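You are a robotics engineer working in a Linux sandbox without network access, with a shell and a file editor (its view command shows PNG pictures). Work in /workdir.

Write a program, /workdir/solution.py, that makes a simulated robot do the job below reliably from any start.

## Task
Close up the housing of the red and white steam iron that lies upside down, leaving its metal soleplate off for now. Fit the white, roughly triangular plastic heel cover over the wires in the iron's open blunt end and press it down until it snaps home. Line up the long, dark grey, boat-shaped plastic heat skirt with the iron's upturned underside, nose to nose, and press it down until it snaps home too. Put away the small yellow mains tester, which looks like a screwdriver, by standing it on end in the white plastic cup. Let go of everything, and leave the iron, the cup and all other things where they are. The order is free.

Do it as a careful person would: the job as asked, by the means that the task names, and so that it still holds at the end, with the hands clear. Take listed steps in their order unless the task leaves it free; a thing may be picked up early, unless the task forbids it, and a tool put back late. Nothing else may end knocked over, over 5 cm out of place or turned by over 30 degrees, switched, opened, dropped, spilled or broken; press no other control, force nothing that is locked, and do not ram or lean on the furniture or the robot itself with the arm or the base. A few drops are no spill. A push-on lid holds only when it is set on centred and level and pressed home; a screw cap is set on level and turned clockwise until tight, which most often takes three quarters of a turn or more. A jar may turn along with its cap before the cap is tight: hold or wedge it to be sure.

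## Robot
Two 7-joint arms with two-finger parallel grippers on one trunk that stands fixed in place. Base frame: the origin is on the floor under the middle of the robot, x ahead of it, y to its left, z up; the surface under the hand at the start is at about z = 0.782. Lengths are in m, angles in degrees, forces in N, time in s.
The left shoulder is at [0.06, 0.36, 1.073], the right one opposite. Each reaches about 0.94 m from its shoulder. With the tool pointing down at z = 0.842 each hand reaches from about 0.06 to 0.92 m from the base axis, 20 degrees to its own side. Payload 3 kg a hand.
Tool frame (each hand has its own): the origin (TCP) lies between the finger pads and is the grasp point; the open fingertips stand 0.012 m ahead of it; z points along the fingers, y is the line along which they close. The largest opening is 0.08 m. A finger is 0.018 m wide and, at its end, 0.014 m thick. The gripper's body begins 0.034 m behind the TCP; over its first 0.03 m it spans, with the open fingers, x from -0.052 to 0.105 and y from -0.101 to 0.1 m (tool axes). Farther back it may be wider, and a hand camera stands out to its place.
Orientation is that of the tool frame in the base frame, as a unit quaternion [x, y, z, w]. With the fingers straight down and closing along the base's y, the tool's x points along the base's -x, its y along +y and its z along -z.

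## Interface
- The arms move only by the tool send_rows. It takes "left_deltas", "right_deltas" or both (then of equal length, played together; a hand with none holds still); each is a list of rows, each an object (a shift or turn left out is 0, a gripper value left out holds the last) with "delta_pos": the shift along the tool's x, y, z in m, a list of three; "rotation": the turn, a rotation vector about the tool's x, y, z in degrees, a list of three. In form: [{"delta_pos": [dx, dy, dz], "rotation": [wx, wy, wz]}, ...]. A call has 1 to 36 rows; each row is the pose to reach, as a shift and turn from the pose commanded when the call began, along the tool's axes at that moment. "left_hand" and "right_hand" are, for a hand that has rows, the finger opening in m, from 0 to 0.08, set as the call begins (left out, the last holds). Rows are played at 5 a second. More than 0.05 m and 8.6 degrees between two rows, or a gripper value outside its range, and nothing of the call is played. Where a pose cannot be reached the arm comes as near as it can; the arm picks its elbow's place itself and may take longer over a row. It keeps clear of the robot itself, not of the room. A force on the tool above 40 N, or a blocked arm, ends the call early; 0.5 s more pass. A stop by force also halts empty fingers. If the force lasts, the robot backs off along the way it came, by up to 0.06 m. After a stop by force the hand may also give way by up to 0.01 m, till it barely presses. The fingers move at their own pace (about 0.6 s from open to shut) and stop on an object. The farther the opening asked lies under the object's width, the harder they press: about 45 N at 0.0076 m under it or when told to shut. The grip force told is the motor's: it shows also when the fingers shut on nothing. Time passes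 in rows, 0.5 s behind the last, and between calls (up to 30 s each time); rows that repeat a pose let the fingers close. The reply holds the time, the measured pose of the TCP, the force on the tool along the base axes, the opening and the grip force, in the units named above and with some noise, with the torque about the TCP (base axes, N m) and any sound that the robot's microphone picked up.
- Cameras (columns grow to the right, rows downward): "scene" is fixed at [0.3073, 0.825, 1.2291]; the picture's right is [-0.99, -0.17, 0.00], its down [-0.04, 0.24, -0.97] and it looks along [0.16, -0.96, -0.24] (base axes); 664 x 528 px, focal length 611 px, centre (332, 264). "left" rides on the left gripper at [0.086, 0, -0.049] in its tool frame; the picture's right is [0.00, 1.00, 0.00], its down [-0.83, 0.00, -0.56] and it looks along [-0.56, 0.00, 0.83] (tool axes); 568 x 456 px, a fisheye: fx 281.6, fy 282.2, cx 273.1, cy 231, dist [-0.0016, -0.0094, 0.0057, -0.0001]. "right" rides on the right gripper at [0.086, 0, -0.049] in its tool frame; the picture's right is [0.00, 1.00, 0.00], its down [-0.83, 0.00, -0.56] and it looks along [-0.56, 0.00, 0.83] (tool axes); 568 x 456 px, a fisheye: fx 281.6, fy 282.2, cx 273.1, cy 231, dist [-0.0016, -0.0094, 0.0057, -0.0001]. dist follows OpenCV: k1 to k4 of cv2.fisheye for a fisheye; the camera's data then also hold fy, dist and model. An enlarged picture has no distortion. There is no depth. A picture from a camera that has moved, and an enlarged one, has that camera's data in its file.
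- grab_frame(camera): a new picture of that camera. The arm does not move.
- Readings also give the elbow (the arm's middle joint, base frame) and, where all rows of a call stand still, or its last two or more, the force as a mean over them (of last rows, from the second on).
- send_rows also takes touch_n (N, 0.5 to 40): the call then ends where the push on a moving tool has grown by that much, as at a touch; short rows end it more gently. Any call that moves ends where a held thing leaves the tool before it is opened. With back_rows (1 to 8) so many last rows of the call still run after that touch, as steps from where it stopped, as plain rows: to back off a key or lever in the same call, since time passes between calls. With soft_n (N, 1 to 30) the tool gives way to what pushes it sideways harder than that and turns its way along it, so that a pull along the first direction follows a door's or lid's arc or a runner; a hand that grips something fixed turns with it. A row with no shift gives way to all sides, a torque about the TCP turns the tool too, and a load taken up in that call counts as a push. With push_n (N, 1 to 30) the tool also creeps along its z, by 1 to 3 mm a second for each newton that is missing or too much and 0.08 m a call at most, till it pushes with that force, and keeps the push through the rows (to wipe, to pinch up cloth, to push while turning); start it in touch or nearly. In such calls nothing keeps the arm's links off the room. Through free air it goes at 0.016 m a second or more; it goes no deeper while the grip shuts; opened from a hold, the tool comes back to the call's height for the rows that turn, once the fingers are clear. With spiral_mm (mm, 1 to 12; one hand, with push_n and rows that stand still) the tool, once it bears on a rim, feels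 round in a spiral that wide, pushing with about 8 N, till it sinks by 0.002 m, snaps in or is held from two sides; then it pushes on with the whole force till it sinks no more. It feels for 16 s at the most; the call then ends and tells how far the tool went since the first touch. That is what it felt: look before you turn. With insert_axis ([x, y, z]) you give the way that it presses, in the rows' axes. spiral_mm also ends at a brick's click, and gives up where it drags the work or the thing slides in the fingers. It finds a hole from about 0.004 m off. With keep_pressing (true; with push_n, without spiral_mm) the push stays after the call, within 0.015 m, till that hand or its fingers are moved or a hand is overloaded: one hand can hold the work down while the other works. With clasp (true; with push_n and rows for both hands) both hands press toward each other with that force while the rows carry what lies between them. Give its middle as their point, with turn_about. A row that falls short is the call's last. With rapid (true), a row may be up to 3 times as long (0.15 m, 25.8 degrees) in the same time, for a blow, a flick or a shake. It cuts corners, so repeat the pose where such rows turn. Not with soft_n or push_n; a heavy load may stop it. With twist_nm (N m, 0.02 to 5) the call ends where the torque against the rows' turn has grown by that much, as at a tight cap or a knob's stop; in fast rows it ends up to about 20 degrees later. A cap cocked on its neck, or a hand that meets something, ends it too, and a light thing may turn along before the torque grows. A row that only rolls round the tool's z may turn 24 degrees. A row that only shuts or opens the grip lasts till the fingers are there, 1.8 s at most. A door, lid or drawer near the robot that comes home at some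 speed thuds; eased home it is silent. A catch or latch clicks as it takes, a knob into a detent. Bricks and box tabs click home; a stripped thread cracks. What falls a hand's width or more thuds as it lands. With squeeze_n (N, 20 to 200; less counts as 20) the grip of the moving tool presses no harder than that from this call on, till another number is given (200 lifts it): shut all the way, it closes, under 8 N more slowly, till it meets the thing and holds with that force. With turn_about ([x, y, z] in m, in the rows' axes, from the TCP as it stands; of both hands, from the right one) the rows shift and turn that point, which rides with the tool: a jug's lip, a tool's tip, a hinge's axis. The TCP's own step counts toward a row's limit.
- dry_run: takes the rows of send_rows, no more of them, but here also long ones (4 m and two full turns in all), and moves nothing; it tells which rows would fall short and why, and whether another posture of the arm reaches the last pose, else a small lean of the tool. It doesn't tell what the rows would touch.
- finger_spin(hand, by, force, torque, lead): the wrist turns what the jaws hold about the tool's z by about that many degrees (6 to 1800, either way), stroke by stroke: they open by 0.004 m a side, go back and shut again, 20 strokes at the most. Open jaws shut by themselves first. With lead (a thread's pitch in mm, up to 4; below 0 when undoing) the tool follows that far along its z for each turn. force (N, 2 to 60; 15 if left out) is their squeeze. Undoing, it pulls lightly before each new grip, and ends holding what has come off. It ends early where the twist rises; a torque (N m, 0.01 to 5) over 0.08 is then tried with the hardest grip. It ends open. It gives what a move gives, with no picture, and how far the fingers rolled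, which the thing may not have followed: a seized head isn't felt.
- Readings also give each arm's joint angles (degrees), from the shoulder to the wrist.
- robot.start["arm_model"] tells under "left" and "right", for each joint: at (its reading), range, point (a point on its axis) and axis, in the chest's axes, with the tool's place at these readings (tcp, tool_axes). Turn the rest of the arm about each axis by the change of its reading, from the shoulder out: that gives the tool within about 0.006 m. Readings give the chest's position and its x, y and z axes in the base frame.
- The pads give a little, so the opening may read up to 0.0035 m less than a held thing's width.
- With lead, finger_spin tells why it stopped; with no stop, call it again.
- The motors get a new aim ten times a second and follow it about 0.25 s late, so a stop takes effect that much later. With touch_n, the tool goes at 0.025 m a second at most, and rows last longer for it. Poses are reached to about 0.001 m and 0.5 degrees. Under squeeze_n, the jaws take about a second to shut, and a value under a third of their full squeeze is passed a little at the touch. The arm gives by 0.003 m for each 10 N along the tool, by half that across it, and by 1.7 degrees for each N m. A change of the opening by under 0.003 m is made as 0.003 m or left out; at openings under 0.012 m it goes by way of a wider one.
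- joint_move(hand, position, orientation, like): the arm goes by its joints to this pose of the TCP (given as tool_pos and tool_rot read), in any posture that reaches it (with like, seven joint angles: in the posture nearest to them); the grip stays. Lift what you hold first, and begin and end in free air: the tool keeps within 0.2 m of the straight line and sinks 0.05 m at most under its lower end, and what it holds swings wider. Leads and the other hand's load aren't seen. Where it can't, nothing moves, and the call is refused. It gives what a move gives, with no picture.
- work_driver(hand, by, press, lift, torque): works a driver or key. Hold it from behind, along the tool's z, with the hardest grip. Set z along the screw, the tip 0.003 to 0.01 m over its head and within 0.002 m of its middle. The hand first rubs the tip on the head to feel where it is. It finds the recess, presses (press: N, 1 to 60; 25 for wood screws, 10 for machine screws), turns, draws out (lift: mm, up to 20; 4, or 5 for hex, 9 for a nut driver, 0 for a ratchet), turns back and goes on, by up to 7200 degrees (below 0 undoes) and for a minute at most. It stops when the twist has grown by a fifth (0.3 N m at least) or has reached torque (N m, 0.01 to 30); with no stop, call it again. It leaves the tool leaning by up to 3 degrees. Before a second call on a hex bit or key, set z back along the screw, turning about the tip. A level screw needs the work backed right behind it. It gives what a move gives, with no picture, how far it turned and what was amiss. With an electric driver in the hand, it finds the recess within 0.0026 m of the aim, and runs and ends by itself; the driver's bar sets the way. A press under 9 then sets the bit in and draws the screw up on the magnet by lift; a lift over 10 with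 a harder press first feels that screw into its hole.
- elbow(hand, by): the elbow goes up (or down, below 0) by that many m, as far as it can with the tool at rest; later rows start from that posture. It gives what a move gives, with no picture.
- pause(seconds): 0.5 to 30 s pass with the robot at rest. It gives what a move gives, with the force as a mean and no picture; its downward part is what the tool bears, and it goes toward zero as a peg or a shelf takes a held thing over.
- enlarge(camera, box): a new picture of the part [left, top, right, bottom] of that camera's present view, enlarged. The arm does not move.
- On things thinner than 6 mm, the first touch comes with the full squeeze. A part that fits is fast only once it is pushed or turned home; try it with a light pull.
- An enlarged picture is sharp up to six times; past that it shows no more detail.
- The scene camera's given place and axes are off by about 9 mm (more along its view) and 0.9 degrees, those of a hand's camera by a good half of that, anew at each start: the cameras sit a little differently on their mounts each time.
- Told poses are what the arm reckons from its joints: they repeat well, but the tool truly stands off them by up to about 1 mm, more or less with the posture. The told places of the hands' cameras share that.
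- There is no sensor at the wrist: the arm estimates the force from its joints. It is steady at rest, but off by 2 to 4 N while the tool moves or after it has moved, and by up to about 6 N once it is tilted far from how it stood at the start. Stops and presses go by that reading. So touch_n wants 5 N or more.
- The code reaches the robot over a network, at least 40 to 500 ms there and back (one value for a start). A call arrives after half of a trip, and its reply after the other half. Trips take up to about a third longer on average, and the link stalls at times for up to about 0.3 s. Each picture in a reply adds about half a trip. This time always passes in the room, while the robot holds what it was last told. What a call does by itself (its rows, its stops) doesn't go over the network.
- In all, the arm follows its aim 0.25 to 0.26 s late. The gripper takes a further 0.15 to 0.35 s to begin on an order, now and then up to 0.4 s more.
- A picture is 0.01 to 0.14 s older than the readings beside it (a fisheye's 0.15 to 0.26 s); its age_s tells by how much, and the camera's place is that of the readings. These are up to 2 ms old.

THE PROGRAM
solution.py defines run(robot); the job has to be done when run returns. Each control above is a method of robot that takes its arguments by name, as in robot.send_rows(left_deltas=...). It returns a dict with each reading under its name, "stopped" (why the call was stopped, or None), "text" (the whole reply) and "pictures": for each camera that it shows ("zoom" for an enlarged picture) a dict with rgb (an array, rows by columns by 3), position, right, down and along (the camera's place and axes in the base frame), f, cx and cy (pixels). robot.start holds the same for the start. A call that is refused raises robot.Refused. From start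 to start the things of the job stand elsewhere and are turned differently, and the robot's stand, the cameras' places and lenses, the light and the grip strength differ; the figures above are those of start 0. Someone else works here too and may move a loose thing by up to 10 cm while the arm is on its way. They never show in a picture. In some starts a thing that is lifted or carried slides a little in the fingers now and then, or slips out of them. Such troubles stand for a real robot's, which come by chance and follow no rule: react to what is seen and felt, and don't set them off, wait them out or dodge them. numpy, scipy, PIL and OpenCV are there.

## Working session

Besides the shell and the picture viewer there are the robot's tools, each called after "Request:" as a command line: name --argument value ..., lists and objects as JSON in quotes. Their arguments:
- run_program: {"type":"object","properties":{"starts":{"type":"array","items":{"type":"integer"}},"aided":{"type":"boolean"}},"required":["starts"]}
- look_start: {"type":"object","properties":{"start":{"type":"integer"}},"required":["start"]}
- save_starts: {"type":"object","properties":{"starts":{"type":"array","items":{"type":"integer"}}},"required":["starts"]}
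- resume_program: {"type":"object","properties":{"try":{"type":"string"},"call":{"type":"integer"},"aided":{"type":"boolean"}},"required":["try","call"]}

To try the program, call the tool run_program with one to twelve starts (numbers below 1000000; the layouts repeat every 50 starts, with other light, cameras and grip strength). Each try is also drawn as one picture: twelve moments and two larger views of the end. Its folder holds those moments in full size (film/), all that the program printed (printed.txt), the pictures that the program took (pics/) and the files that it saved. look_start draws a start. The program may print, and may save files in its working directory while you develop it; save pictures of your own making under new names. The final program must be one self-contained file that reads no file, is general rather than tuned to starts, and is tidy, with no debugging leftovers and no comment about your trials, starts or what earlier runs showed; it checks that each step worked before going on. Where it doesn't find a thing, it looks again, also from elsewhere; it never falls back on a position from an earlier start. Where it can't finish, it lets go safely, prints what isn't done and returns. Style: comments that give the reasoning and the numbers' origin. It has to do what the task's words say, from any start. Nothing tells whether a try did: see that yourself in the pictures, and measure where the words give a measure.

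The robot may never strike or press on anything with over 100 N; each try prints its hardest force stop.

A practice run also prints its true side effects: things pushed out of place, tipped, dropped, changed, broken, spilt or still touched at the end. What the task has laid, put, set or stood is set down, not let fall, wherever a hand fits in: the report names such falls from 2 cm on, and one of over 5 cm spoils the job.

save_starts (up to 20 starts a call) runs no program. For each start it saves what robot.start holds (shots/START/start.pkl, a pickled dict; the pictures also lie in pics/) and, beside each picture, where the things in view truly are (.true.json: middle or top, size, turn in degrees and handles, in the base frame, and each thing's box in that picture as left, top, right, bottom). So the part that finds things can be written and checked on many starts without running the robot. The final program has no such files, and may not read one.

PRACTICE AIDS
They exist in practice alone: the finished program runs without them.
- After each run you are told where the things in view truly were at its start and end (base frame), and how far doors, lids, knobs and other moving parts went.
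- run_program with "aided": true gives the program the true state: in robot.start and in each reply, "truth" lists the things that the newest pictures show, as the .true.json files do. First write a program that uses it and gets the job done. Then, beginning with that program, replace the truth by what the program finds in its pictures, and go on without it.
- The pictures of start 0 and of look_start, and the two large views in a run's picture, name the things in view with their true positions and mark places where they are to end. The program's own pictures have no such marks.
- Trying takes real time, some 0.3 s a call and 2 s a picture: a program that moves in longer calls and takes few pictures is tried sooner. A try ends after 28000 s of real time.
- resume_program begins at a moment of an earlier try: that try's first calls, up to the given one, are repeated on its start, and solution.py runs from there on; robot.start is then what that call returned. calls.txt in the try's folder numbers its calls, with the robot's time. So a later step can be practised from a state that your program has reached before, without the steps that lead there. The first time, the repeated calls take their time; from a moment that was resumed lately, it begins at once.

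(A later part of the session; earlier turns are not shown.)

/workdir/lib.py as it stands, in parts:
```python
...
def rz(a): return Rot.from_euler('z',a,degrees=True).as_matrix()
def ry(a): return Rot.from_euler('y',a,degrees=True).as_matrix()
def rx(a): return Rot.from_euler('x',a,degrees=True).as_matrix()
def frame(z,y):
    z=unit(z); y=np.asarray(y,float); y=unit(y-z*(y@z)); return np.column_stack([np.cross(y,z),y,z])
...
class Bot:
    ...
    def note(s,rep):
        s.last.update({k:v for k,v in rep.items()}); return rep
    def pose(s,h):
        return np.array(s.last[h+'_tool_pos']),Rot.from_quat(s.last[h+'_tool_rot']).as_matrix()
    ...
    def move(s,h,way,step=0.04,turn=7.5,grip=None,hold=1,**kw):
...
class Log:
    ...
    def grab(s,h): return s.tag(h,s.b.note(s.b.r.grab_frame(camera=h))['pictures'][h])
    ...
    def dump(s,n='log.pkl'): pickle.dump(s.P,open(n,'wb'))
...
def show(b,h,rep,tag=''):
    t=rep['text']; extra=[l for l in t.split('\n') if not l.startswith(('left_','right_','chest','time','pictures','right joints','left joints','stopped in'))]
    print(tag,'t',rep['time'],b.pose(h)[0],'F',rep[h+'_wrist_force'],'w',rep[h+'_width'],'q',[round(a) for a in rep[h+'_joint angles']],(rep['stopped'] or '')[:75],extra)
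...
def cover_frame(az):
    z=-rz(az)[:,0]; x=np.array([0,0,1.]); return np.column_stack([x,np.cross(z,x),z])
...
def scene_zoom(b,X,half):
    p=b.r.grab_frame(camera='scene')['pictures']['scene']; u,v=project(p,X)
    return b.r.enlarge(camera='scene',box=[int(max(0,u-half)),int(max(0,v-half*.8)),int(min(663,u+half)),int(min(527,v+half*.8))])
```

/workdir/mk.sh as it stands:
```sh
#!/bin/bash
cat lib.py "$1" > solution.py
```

View /workdir/pics/a.png

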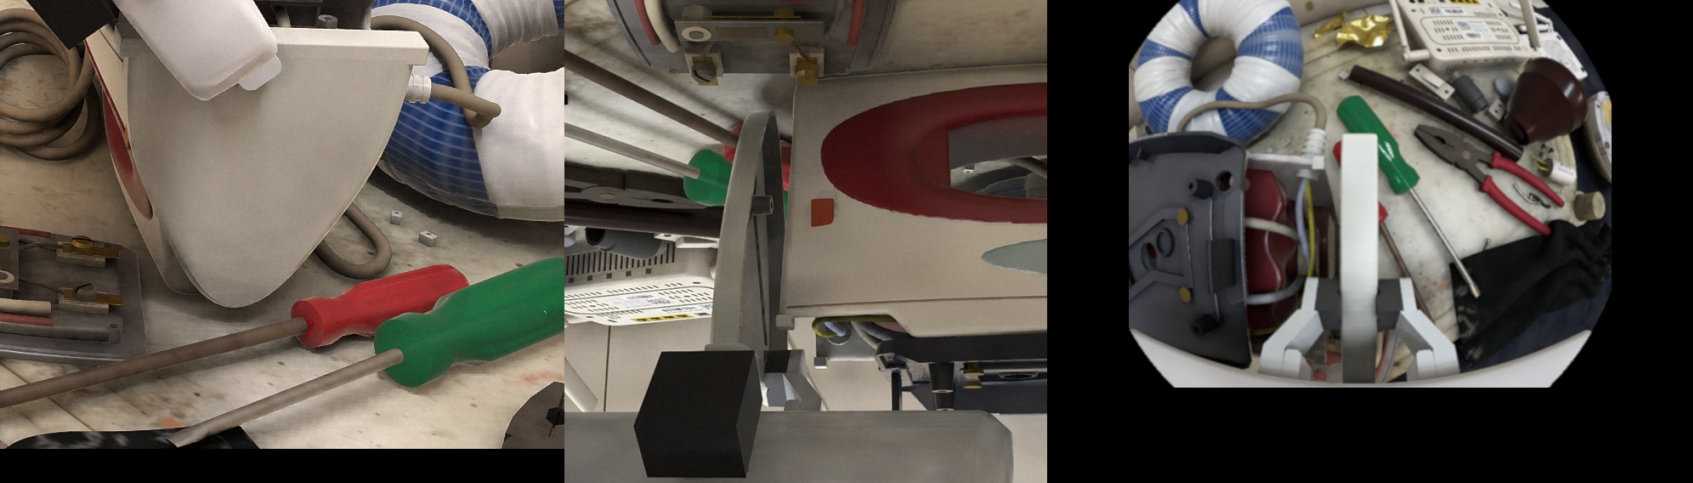

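Request:
resume_program --try "runs/014_start7" --call 50 --aided true

```text
start 7: the program ran to its end; ended at 112 s after 9 calls; force stops 0; side effects: none; picture: runs/015_start7/film.png
truly, at the start (base frame, m): steam iron housing middle [0.951, -0.066, 0.867], turned 66.0 degrees; yellow mains tester middle [0.536, -0.13, 0.788], turned -90.0 degrees; plastic cup middle [0.392, -0.096, 0.83], turned 134.0 degrees; iron heel cover middle [0.591, 0.099, 0.789], turned -56.0 degrees; red steam seal middle [0.783, 0.062, 0.809], turned -90.0 degrees; bit case lid middle [0.829, 0.1, 0.819], turned to -0.0 degrees (shut 0.0, open 165.0); screwdriver bit case middle [0.826, 0.108, 0.81], turned -63.0 degrees; iron heat skirt middle [0.932, -0.034, 0.941], turned 57.0 degrees; large fibre router front antenna middle [0.864, 0.371, 0.838], turned to 4.4 degrees (shut 4.0, open 95.0); large fibre router middle [0.935, 0.296, 0.831], turned -40.0 degrees; iron soleplate middle [0.763, -0.135, 0.815], turned 147.0 degrees
truly, at the end (base frame, m): steam iron housing middle [0.952, -0.067, 0.867], turned 66.0 degrees; yellow mains tester middle [0.536, -0.13, 0.788], turned -90.0 degrees; plastic cup middle [0.392, -0.096, 0.83], turned 134.0 degrees; iron heel cover middle [0.587, -0.045, 0.789], turned 105.0 degrees; red steam seal middle [0.783, 0.062, 0.809], turned -90.0 degrees; small screw middle [0.794, 0.046, 0.809], turned 120.0 degrees; iron soleplate middle [0.763, -0.135, 0.815], turned 147.0 degrees; black cord clamp middle [0.85, 0.033, 0.808], turned -49.0 degrees; bit case lid middle [0.829, 0.1, 0.819], turned to -0.0 degrees (shut 0.0, open 165.0); screwdriver bit case middle [0.826, 0.108, 0.81], turned -63.0 degrees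; brass terminal screw middle [0.839, -0.16, 0.823], turned to 360.0 degrees (shut 0.0, open 1080.0); size seven star driver bit middle [0.842, 0.089, 0.813], turned -63.0 degrees; size eight star driver bit middle [0.847, 0.079, 0.813], turned -63.0 degrees; steel terminal screw middle [0.817, -0.193, 0.823], turned to 0.0 degrees (shut 0.0, open 1080.0); size six star driver bit middle [0.837, 0.099, 0.813], turned -63.0 degrees; size nine star driver bit middle [0.852, 0.069, 0.813], turned -63.0 degrees
truly, parts that move: bit case lid turns from 0 (shut) to 165 (open) degrees: -0 at the start, -0 to -0 on the way, -0 at the end; large fibre router front antenna turns from 4 (shut) to 95 (open) degrees: 4.4 at the start, 4.4 to 4.4 on the way, 4.4 at the end; brass terminal screw turns from 0 (shut) to 1080 (open) degrees: 360 at the start, 360 to 360 on the way, 360 at the end; steel terminal screw turns from 0 (shut) to 1080 (open) degrees: 0 at the start, 0 to 0 on the way, 0 at the end; skirt's live contact slides from 0 (shut) to 2 (open) mm: -0 at the start, -0 to -0 on the way, -0 at the end; skirt's neutral contact slides from 0 (shut) to 2 (open) mm: -0 at the start, -0 to -0 on the way, -0 at the end
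in t 97.6 [ 0.6152 -0.0281  0.9644] F [1.6, 1.9, 0.3] w 0.0 q [0, 20, 33, 119, -62, 29, -78]  ['right hand out of reach, approached as far as the arm can: row 2 (row 2: the arm would meet the other arm; short by 0.004 m and 0.0 degrees)']
    steam iron housing [-0.3 -0.7  0. ] 66.0 0 [0.806, 0.928]
    iron heel cover [-128.6  341.7  -78. ] 105.0 90 [0.782, 0.797]
down t 101.4 [ 0.6147 -0.028   0.9439] F [1.5, 1.6, 0.3] w 0.0 q [1, 22, 31, 118, -66, 28, -75]  []
    steam iron housing [-0.3 -0.7  0. ] 66.0 0 [0.806, 0.928]
    iron heel cover [-128.6  341.7  -78. ] 105.0 90 [0.782, 0.797]
down t 104.5 [ 0.615  -0.0281  0.9244] F [1.2, 1.8, 1.0] w 0.0 q [2, 24, 30, 118, -69, 28, -72]  []
    steam iron housing [-0.3 -0.7  0. ] 66.0 0 [0.806, 0.928]
    iron heel cover [-128.6  341.7  -78. ] 105.0 90 [0.782, 0.797]
down t 107.7 [ 0.6151 -0.0284  0.9037] F [0.5, 2.6, -0.1] w 0.0 q [4, 27, 28, 117, -73, 27, -68]  []
    steam iron housing [-0.3 -0.7  0. ] 66.0 0 [0.806, 0.928]
    iron heel cover [-128.6  341.7  -78. ] 105.0 90 [0.782, 0.797]
down t 110.8 [ 0.615  -0.0289  0.8841] F [2.3, 2.6, 0.4] w 0.0 q [5, 29, 26, 116, -77, 26, -65]  []
    steam iron housing [-0.3 -0.7  0. ] 66.0 0 [0.806, 0.928]
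    iron heel cover [-128.6  341.7  -78. ] 105.0 90 [0.782, 0.797]
```

```bash
cd /workdir; cat > e7.py <<'E'
def run(robot):
    b=Bot(robot); H=np.array([0.9515,-0.0665,0.867]); Rh=rz(66); L=Log(b); up=np.array([0,0,1.]); u=Rh[:,0]
    h='right'; p,R=b.pose(h)
    C=np.array([0.5645,0.038,0.941]); Rc=rz(75)@ry(70)@cover_frame(0)@rx(22)
    pin,Rin=Rc.T@(p-C),Rc.T@R
    tool=lambda v:(H+Rh@(np.array(v)+pin),Rh@Rin)
    def tr(rep):
        o={}
        for t in rep['truth']:
            if 'heel' in t['name'] or 'iron housing' in t['name']: o[t['name']]=(t['centre']-H)@Rh; print('   ',t['name'],((t['centre']-H)@Rh*1000).round(1),t['yaw'],t['tilt'],t['foot_top_z'])
        return o
    b.move('left',[([0.55,0.35,1.1],frame([0,0,-1],[0,1,0]))])
    rep=b.move(h,[(p+0.05*up,None),tool([-0.18,0.2,0.08]),tool([-0.175,0.007,0.08]),tool([-0.16,0.007,0.01])]); show(b,h,rep,'near')
    if rep['right_width']<0.01: return
    o=tr(scene_zoom(b,H+Rh@[-0.14,0,0],60)); c=o['iron heel cover']
    p,R=b.pose(h); p=p+Rh@(np.array([-0.1455,0.0065,0.009])-c)
    rep=b.move(h,[(p,R)],step=0.002,touch_n=5); show(b,h,rep,'in'); tr(rep)
    for f in (6,12,20,30):
        p,_=b.pose(h)
        rep=b.move(h,[(p-0.015*up,R)],step=0.002,touch_n=f); show(b,h,rep,'down'); tr(rep)
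        if 'snap' in rep['text']: break
    scene_zoom(b,H+Rh@[-0.14,0,0],60); L.grab(h)
    L.dump()
E
./mk.sh e7.py
```

```text
(no output)
```

Request:
resume_program --try "runs/011_start7" --call 41 --aided true

```text
start 7: the program ran to its end; ended at 100 s after 10 calls; force stops 0; side effects: heel cover is still touched; picture: runs/016_start7/film.png
truly, at the start (base frame, m): steam iron housing middle [0.951, -0.066, 0.867], turned 66.0 degrees; yellow mains tester middle [0.536, -0.13, 0.788], turned -90.0 degrees; plastic cup middle [0.392, -0.096, 0.83], turned 134.0 degrees; iron heel cover middle [0.591, 0.099, 0.789], turned -56.0 degrees; red steam seal middle [0.783, 0.062, 0.809], turned -90.0 degrees; bit case lid middle [0.829, 0.1, 0.819], turned to -0.0 degrees (shut 0.0, open 165.0); screwdriver bit case middle [0.826, 0.108, 0.81], turned -63.0 degrees; iron heat skirt middle [0.932, -0.034, 0.941], turned 57.0 degrees; large fibre router front antenna middle [0.864, 0.371, 0.838], turned to 4.4 degrees (shut 4.0, open 95.0); large fibre router middle [0.935, 0.296, 0.831], turned -40.0 degrees; iron soleplate middle [0.763, -0.135, 0.815], turned 147.0 degrees
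truly, at the end (base frame, m): steam iron housing middle [0.952, -0.067, 0.867], turned 66.0 degrees; yellow mains tester middle [0.536, -0.13, 0.788], turned -90.0 degrees; plastic cup middle [0.392, -0.096, 0.83], turned 134.0 degrees; iron heel cover middle [0.886, -0.198, 0.869], turned 66.0 degrees; skirt's neutral contact middle [0.899, -0.121, 0.933], slid to -0.0 (shut 0.0, open 0.002); skirt's live contact middle [0.935, -0.137, 0.934], slid to -0.0 (shut 0.0, open 0.002); brass terminal screw middle [0.839, -0.16, 0.823], turned to 360.0 degrees (shut 0.0, open 1080.0); steel terminal screw middle [0.817, -0.193, 0.823], turned to 0.0 degrees (shut 0.0, open 1080.0); long red screwdriver middle [0.833, -0.239, 0.816], turned -87.0 degrees; iron heat skirt middle [0.953, -0.046, 0.941], turned 66.0 degrees; green screwdriver middle [0.901, -0.275, 0.821], turned -80.0 degrees; iron soleplate middle [0.763, -0.135, 0.815], turned 147.0 degrees; ceramic bead middle [1.006, -0.184, 0.808], turned -78.0 degrees; ceramic bead middle [1.006, -0.164, 0.808], turned -43.0 degrees; small screw middle [0.826, -0.327, 0.809], turned -140.0 degrees; braided iron cord middle [0.947, -0.044, 0.825]
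truly, parts that move: bit case lid turns from 0 (shut) to 165 (open) degrees: -0 at the start, -0 to -0 on the way, -0 at the end; large fibre router front antenna turns from 4 (shut) to 95 (open) degrees: 4.4 at the start, 4.4 to 4.4 on the way, 4.4 at the end; brass terminal screw turns from 0 (shut) to 1080 (open) degrees: 360 at the start, 360 to 360 on the way, 360 at the end; steel terminal screw turns from 0 (shut) to 1080 (open) degrees: 0 at the start, 0 to 0 on the way, 0 at the end; pliers handle turns from 0 (shut) to 32 (open) degrees: 0 at the start, 0 to 0 on the way, 0 at the end; old switch rocker turns from -9 (shut) to 9 (open) degrees: -9 at the start, -9 to -9 on the way, -9 at the end; skirt's neutral contact slides from 0 (shut) to 2 (open) mm: -0 at the start, -0 to -0 on the way, -0 at the end; skirt's live contact slides from 0 (shut) to 2 (open) mm: -0 at the start, -0 to -0 on the way, -0 at the end
near t 92.3 [ 0.8668 -0.2018  0.9389] F [1.4, 3.0, -0.4] w 0.0148 q [-3, 49, 22, 77, -72, 38, -96]  []
    steam iron housing [-0.3 -0.7  0. ] 66.0 0 [0.806, 0.928]
    iron heel cover [-158.3    7.8   10. ] 66.0 2 [0.814, 0.941]
in t 95.2 [ 0.8729 -0.1909  0.9379] F [1.2, 2.2, 0.1] w 0.0148 q [-1, 51, 22, 74, -71, 40, -97]  []
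    steam iron housing [-0.3 -0.7  0. ] 66.0 0 [0.806, 0.928]
    iron heel cover [-145.9    6.8    9. ] 66.0 2 [0.812, 0.94]
down t 97.4 [ 0.8733 -0.1908  0.9318] F [2.0, 1.9, 1.5] w 0.0148 q [-1, 51, 22, 74, -71, 39, -96] stopped in row 7 (right hand): the force on the tool changed by as much as  []
    steam iron housing [-0.3 -0.7  0. ] 66.0 0 [0.806, 0.928]
    iron heel cover [-145.5    5.8    3. ] 66.0 1 [0.807, 0.934]
down t 99.3 [ 0.8731 -0.1902  0.9305] F [3.4, 2.9, 0.7] w 0.0148 q [-1, 51, 22, 74, -71, 40, -97] stopped in row 6 (right hand): the force on the tool changed by as much as  ['heard: snap']
    steam iron housing [-0.3 -0.7  0. ] 66.0 1 [0.806, 0.929]
    iron heel cover [-146.8    6.4    2. ] 66.0 1 [0.805, 0.932]
```

```bash
cd /workdir
python3 - <<'E'
s=open('/workdir/e7.py').read()
a=s.index("    p,R=b.pose(h); p=p+Rh@(np.array([-0.1455")
s=s[:a]+'''    p,R=b.pose(h); pin=p-H-Rh@c
    for d in OFFS:
        D=Rh@Rot.from_rotvec(d[3:],degrees=True).as_matrix()@Rh.T; arm=Rh@[0,0,-0.055]
        c=H+Rh@(np.array([-0.1465,0.0065,0.014])+np.array(d[:3])/1000); t=c-arm+D@(arm+pin)
        b.move(h,[(t,D@R)],step=0.005); b.move(h,[(t,D@R)])
        rep=b.move(h,[(t-0.02*up,D@R)],step=0.002,touch_n=20); print(d,'snap' in rep['text'],(b.pose(h)[0]-t)[2].round(4),bool(rep['stopped'])); tr(rep)
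        if 'snap' in rep['text']: break
        b.move(h,[(t,D@R)],step=0.005)
    p,R=b.pose(h); b.move(h,[(p,R)],grip=0.025,hold=4); tr(b.move(h,[(p-0.05*R[:,2],R)],step=0.01))
    scene_zoom(b,H+Rh@[-0.14,0,0],60)
'''
open('/workdir/e8.py','w').write(s)
E
(echo "OFFS=[[-x,0,0,0,0,0] for x in (7,5,4,3,2,1)]"; cat e8.py) > t.py; ./mk.sh t.py
```

```text
(no output)
```

Request:
resume_program --try "runs/011_start7" --call 41 --aided true

```text
start 7: the program ran to its end; ended at 140 s after 32 calls; force stops 0; side effects: none; picture: runs/017_start7/film.png
truly, at the start (base frame, m): steam iron housing middle [0.951, -0.066, 0.867], turned 66.0 degrees; yellow mains tester middle [0.536, -0.13, 0.788], turned -90.0 degrees; plastic cup middle [0.392, -0.096, 0.83], turned 134.0 degrees; iron heel cover middle [0.591, 0.099, 0.789], turned -56.0 degrees; red steam seal middle [0.783, 0.062, 0.809], turned -90.0 degrees; bit case lid middle [0.829, 0.1, 0.819], turned to -0.0 degrees (shut 0.0, open 165.0); screwdriver bit case middle [0.826, 0.108, 0.81], turned -63.0 degrees; iron heat skirt middle [0.932, -0.034, 0.941], turned 57.0 degrees; large fibre router front antenna middle [0.864, 0.371, 0.838], turned to 4.4 degrees (shut 4.0, open 95.0); large fibre router middle [0.935, 0.296, 0.831], turned -40.0 degrees; iron soleplate middle [0.763, -0.135, 0.815], turned 147.0 degrees
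truly, at the end (base frame, m): steam iron housing middle [0.951, -0.068, 0.867], turned 66.0 degrees; yellow mains tester middle [0.536, -0.13, 0.788], turned -90.0 degrees; plastic cup middle [0.392, -0.096, 0.83], turned 134.0 degrees; skirt's neutral contact middle [0.898, -0.122, 0.933], slid to -0.0 (shut 0.0, open 0.002); iron heel cover middle [0.885, -0.199, 0.87], turned 66.0 degrees; skirt's live contact middle [0.935, -0.138, 0.933], slid to -0.0 (shut 0.0, open 0.002); brass terminal screw middle [0.839, -0.16, 0.823], turned to 360.0 degrees (shut 0.0, open 1080.0); steel terminal screw middle [0.817, -0.193, 0.823], turned to 0.0 degrees (shut 0.0, open 1080.0); iron heat skirt middle [0.953, -0.048, 0.941], turned 66.0 degrees; iron soleplate middle [0.763, -0.135, 0.815], turned 147.0 degrees; long red screwdriver middle [0.833, -0.239, 0.816], turned -87.0 degrees; green screwdriver middle [0.901, -0.275, 0.821], turned -80.0 degrees; small screw middle [0.826, -0.327, 0.809], turned -140.0 degrees; braided iron cord middle [0.947, -0.044, 0.825]; ceramic bead middle [1.006, -0.184, 0.808], turned -78.0 degrees; ceramic bead middle [1.006, -0.164, 0.808], turned -43.0 degrees
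truly, parts that move: bit case lid turns from 0 (shut) to 165 (open) degrees: -0 at the start, -0 to -0 on the way, -0 at the end; large fibre router front antenna turns from 4 (shut) to 95 (open) degrees: 4.4 at the start, 4.4 to 4.4 on the way, 4.4 at the end; brass terminal screw turns from 0 (shut) to 1080 (open) degrees: 360 at the start, 360 to 360 on the way, 360 at the end; steel terminal screw turns from 0 (shut) to 1080 (open) degrees: 0 at the start, 0 to 0 on the way, 0 at the end; pliers handle turns from 0 (shut) to 32 (open) degrees: 0 at the start, 0 to 0 on the way, 0 at the end; old switch rocker turns from -9 (shut) to 9 (open) degrees: -9 at the start, -9 to -9 on the way, -9 at the end; skirt's neutral contact slides from 0 (shut) to 2 (open) mm: -0 at the start, -0 to -0 on the way, -0 at the end; skirt's live contact slides from 0 (shut) to 2 (open) mm: -0 at the start, -0 to -0 on the way, -0 at the end
near t 92.3 [ 0.8668 -0.2018  0.9389] F [1.3, 3.0, -0.4] w 0.0148 q [-3, 49, 22, 77, -72, 38, -96]  []
    steam iron housing [-0.3 -0.7  0. ] 66.0 0 [0.806, 0.928]
    iron heel cover [-158.3    7.8   10. ] 65.0 2 [0.814, 0.941]
[-7, 0, 0, 0, 0, 0] False -0.0128 False
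    steam iron housing [-0.3 -0.7  0. ] 66.0 0 [0.806, 0.928]
    iron heel cover [-152.6    7.1    2. ] 65.0 2 [0.804, 0.933]
[-5, 0, 0, 0, 0, 0] False -0.013 False
    steam iron housing [-0.3 -0.7  0. ] 66.0 0 [0.806, 0.928]
    iron heel cover [-151.2    6.6    2. ] 66.0 2 [0.805, 0.933]
[-4, 0, 0, 0, 0, 0] False -0.0128 False
    steam iron housing [-0.3 -0.7  0. ] 66.0 0 [0.806, 0.928]
    iron heel cover [-150.3    7.     2. ] 66.0 1 [0.805, 0.932]
[-3, 0, 0, 0, 0, 0] False -0.0127 False
    steam iron housing [-0.3 -0.7  0. ] 66.0 0 [0.806, 0.928]
    iron heel cover [-149.9    6.     2. ] 66.0 1 [0.805, 0.933]
[-2, 0, 0, 0, 0, 0] False -0.0117 False
    steam iron housing [-0.3 -0.7  0. ] 66.0 0 [0.806, 0.928]
    iron heel cover [-146.8    6.4    3. ] 65.0 2 [0.806, 0.934]
[-1, 0, 0, 0, 0, 0] False -0.0117 False
    steam iron housing [-1.6 -0.2  0. ] 66.0 0 [0.806, 0.928]
    iron heel cover [-147.7    5.9    3. ] 66.0 1 [0.806, 0.934]
    steam iron housing [-1.6 -0.2  0. ] 66.0 0 [0.806, 0.928]
    iron heel cover [-148.1    6.9    3. ] 66.0 0 [0.807, 0.933]
```

```bash
cd /workdir; python3 - <<'E'
s=open('/workdir/e7.py').read()
a=s.index("    p,R=b.pose(h); p=p+Rh@(np.array([-0.1455")
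s=s[:a]+'''    p,R=b.pose(h); pin=p-H-Rh@c
    def step(v,tag):
        rows=[{'delta_pos':(R.T@v).tolist()}]*3
        rep=b.note(robot.send_rows(right_deltas=rows)); o={t['name']:t for t in rep['truth']}
        f=lambda n:(((o[n]['centre']-H)@Rh*1000).round(1),o[n]['yaw'],o[n]['tilt'])
        print(tag,((b.pose(h)[0]-H-pin)@Rh*1000).round(1),(np.array(rep['right_wrist_force'])@Rh).round(1),*f('steam iron housing'),*f('iron heel cover'),'snap' in rep['text'],rep['stopped'])
        return 'snap' in rep['text']
    t=H+Rh@[-0.147,0.0065,0.010]+pin; b.move(h,[(t,R)],step=0.004); b.move(h,[(t,R)])
    for i in range(4): step(0.0015*u,'in')
    step(-0.004*up,'dn')
    for i in range(8):
        if step(-0.002*up,'dn'): break
    b.move(h,[(b.pose(h)[0]+0.006*up,R)],step=0.002)
    p,R=b.pose(h); b.move(h,[(p,R)],grip=0.025,hold=4); tr(b.move(h,[(p-0.05*R[:,2],R)],step=0.01))
    scene_zoom(b,H+Rh@[-0.14,0,0],60)
'''
open('/workdir/t.py','w').write(s)
E
./mk.sh t.py
```

```text
(no output)
```

Request:
resume_program --try "runs/011_start7" --call 41 --aided true

```text
start 7: the program ran to its end; ended at 120 s after 24 calls; force stops 0; side effects: none; picture: runs/018_start7/film.png
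truly, at the start (base frame, m): steam iron housing middle [0.951, -0.066, 0.867], turned 66.0 degrees; yellow mains tester middle [0.536, -0.13, 0.788], turned -90.0 degrees; plastic cup middle [0.392, -0.096, 0.83], turned 134.0 degrees; iron heel cover middle [0.591, 0.099, 0.789], turned -56.0 degrees; red steam seal middle [0.783, 0.062, 0.809], turned -90.0 degrees; bit case lid middle [0.829, 0.1, 0.819], turned to -0.0 degrees (shut 0.0, open 165.0); screwdriver bit case middle [0.826, 0.108, 0.81], turned -63.0 degrees; iron heat skirt middle [0.932, -0.034, 0.941], turned 57.0 degrees; large fibre router front antenna middle [0.864, 0.371, 0.838], turned to 4.4 degrees (shut 4.0, open 95.0); large fibre router middle [0.935, 0.296, 0.831], turned -40.0 degrees; iron soleplate middle [0.763, -0.135, 0.815], turned 147.0 degrees
truly, at the end (base frame, m): steam iron housing middle [0.954, -0.063, 0.867], turned 66.0 degrees; yellow mains tester middle [0.536, -0.13, 0.788], turned -90.0 degrees; plastic cup middle [0.392, -0.096, 0.83], turned 134.0 degrees; skirt's neutral contact middle [0.902, -0.117, 0.933], slid to -0.0 (shut 0.0, open 0.002); iron heel cover middle [0.888, -0.194, 0.87], turned 66.0 degrees; skirt's live contact middle [0.938, -0.133, 0.933], slid to -0.0 (shut 0.0, open 0.002); brass terminal screw middle [0.839, -0.16, 0.823], turned to 360.0 degrees (shut 0.0, open 1080.0); steel terminal screw middle [0.817, -0.193, 0.823], turned to 0.0 degrees (shut 0.0, open 1080.0); iron heat skirt middle [0.956, -0.043, 0.941], turned 66.0 degrees; iron soleplate middle [0.763, -0.135, 0.815], turned 147.0 degrees; long red screwdriver middle [0.833, -0.239, 0.816], turned -87.0 degrees; green screwdriver middle [0.901, -0.275, 0.821],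 turned -80.0 degrees; braided iron cord middle [0.947, -0.044, 0.825]; small screw middle [0.826, -0.327, 0.809], turned -140.0 degrees; ceramic bead middle [1.006, -0.184, 0.808], turned -78.0 degrees; ceramic bead middle [1.006, -0.164, 0.808], turned -43.0 degrees
truly, parts that move: bit case lid turns from 0 (shut) to 165 (open) degrees: -0 at the start, -0 to -0 on the way, -0 at the end; large fibre router front antenna turns from 4 (shut) to 95 (open) degrees: 4.4 at the start, 4.4 to 4.4 on the way, 4.4 at the end; brass terminal screw turns from 0 (shut) to 1080 (open) degrees: 360 at the start, 360 to 360 on the way, 360 at the end; steel terminal screw turns from 0 (shut) to 1080 (open) degrees: 0 at the start, 0 to 0 on the way, 0 at the end; pliers handle turns from 0 (shut) to 32 (open) degrees: 0 at the start, 0 to 0 on the way, 0 at the end; old switch rocker turns from -9 (shut) to 9 (open) degrees: -9 at the start, -9 to -9 on the way, -9 at the end; skirt's neutral contact slides from 0 (shut) to 2 (open) mm: -0 at the start, -0 to -0 on the way, -0 at the end; skirt's live contact slides from 0 (shut) to 2 (open) mm: -0 at the start, -0 to -0 on the way, -0 at the end
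near t 92.3 [ 0.8668 -0.2018  0.9389] F [1.3, 3.0, -0.4] w 0.0148 q [-3, 49, 22, 77, -72, 38, -96]  []
    steam iron housing [-0.3 -0.7  0. ] 66.0 0 [0.806, 0.928]
    iron heel cover [-158.3    7.8   10. ] 65.0 2 [0.814, 0.941]
in [-146.     6.6    9.8] [ 1.9  0.1 -0.2] [-0.3 -0.7  0. ] 66.0 0 [-145.9    6.8   10. ] 65.0 2 False None
in [-144.6    6.6    9.8] [0.1 0.3 0.2] [ 0.7 -0.3  0. ] 65.0 0 [-144.5    6.3   10. ] 65.0 1 False None
in [-142.9    6.8    9.8] [ 0.1  0.2 -0.2] [ 2.  -0.8  0. ] 65.0 0 [-143.6    6.7   10. ] 65.0 1 False None
in [-141.7    6.4    9.9] [ 0.5  0.4 -0.6] [ 3.3 -1.3  0. ] 65.0 0 [-142.3    6.2   10. ] 65.0 1 False None
dn [-141.5    6.4    5.9] [ 1.4 -1.   0.1] [ 4.2 -0.9  0. ] 65.0 0 [-141.4    6.6    6. ] 65.0 1 False None
dn [-141.6    6.5    3.6] [ 1.6 -1.1  0.2] [ 4.2 -0.9  0. ] 66.0 0 [-142.3    6.2    4. ] 65.0 1 False None
dn [-141.2    6.6    3. ] [ 1.1 -1.6  3.3] [ 4.2 -0.9  0. ] 66.0 0 [-142.3    6.2    3. ] 65.0 1 False None
dn [-141.3    6.8    2.8] [ 1.1 -1.3  6.2] [ 4.2 -0.9  0. ] 66.0 0 [-142.3    6.2    3. ] 65.0 1 False None
dn [-141.2    7.     2.8] [ 0.9 -1.3  7.7] [ 4.2 -0.9  0. ] 66.0 0 [-141.4    6.6    3. ] 65.0 1 False None
dn [-141.1    7.     2.5] [ 0.5 -1.  10.2] [ 4.2 -0.9  0. ] 66.0 0 [-141.4    6.6    3. ] 66.0 1 False None
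dn [-140.9    6.9    2.3] [-0.3 -0.6 13.1] [ 4.2 -0.9  0. ] 66.0 0 [-141.4    6.6    3. ] 66.0 1 False None
dn [-140.8    6.6    2.3] [-1.8  1.6 16.5] [ 4.2 -0.9  0. ] 66.0 0 [-142.3    6.2    3. ] 66.0 1 False None
dn [-140.7    6.7    2.2] [-1.8  0.2 19.4] [ 4.2 -0.9  0. ] 66.0 0 [-141.4    6.6    3. ] 66.0 1 False None
    steam iron housing [ 4.2 -0.9  0. ] 66.0 0 [0.806, 0.928]
    iron heel cover [-142.3    6.2    3. ] 66.0 0 [0.807, 0.933]
```

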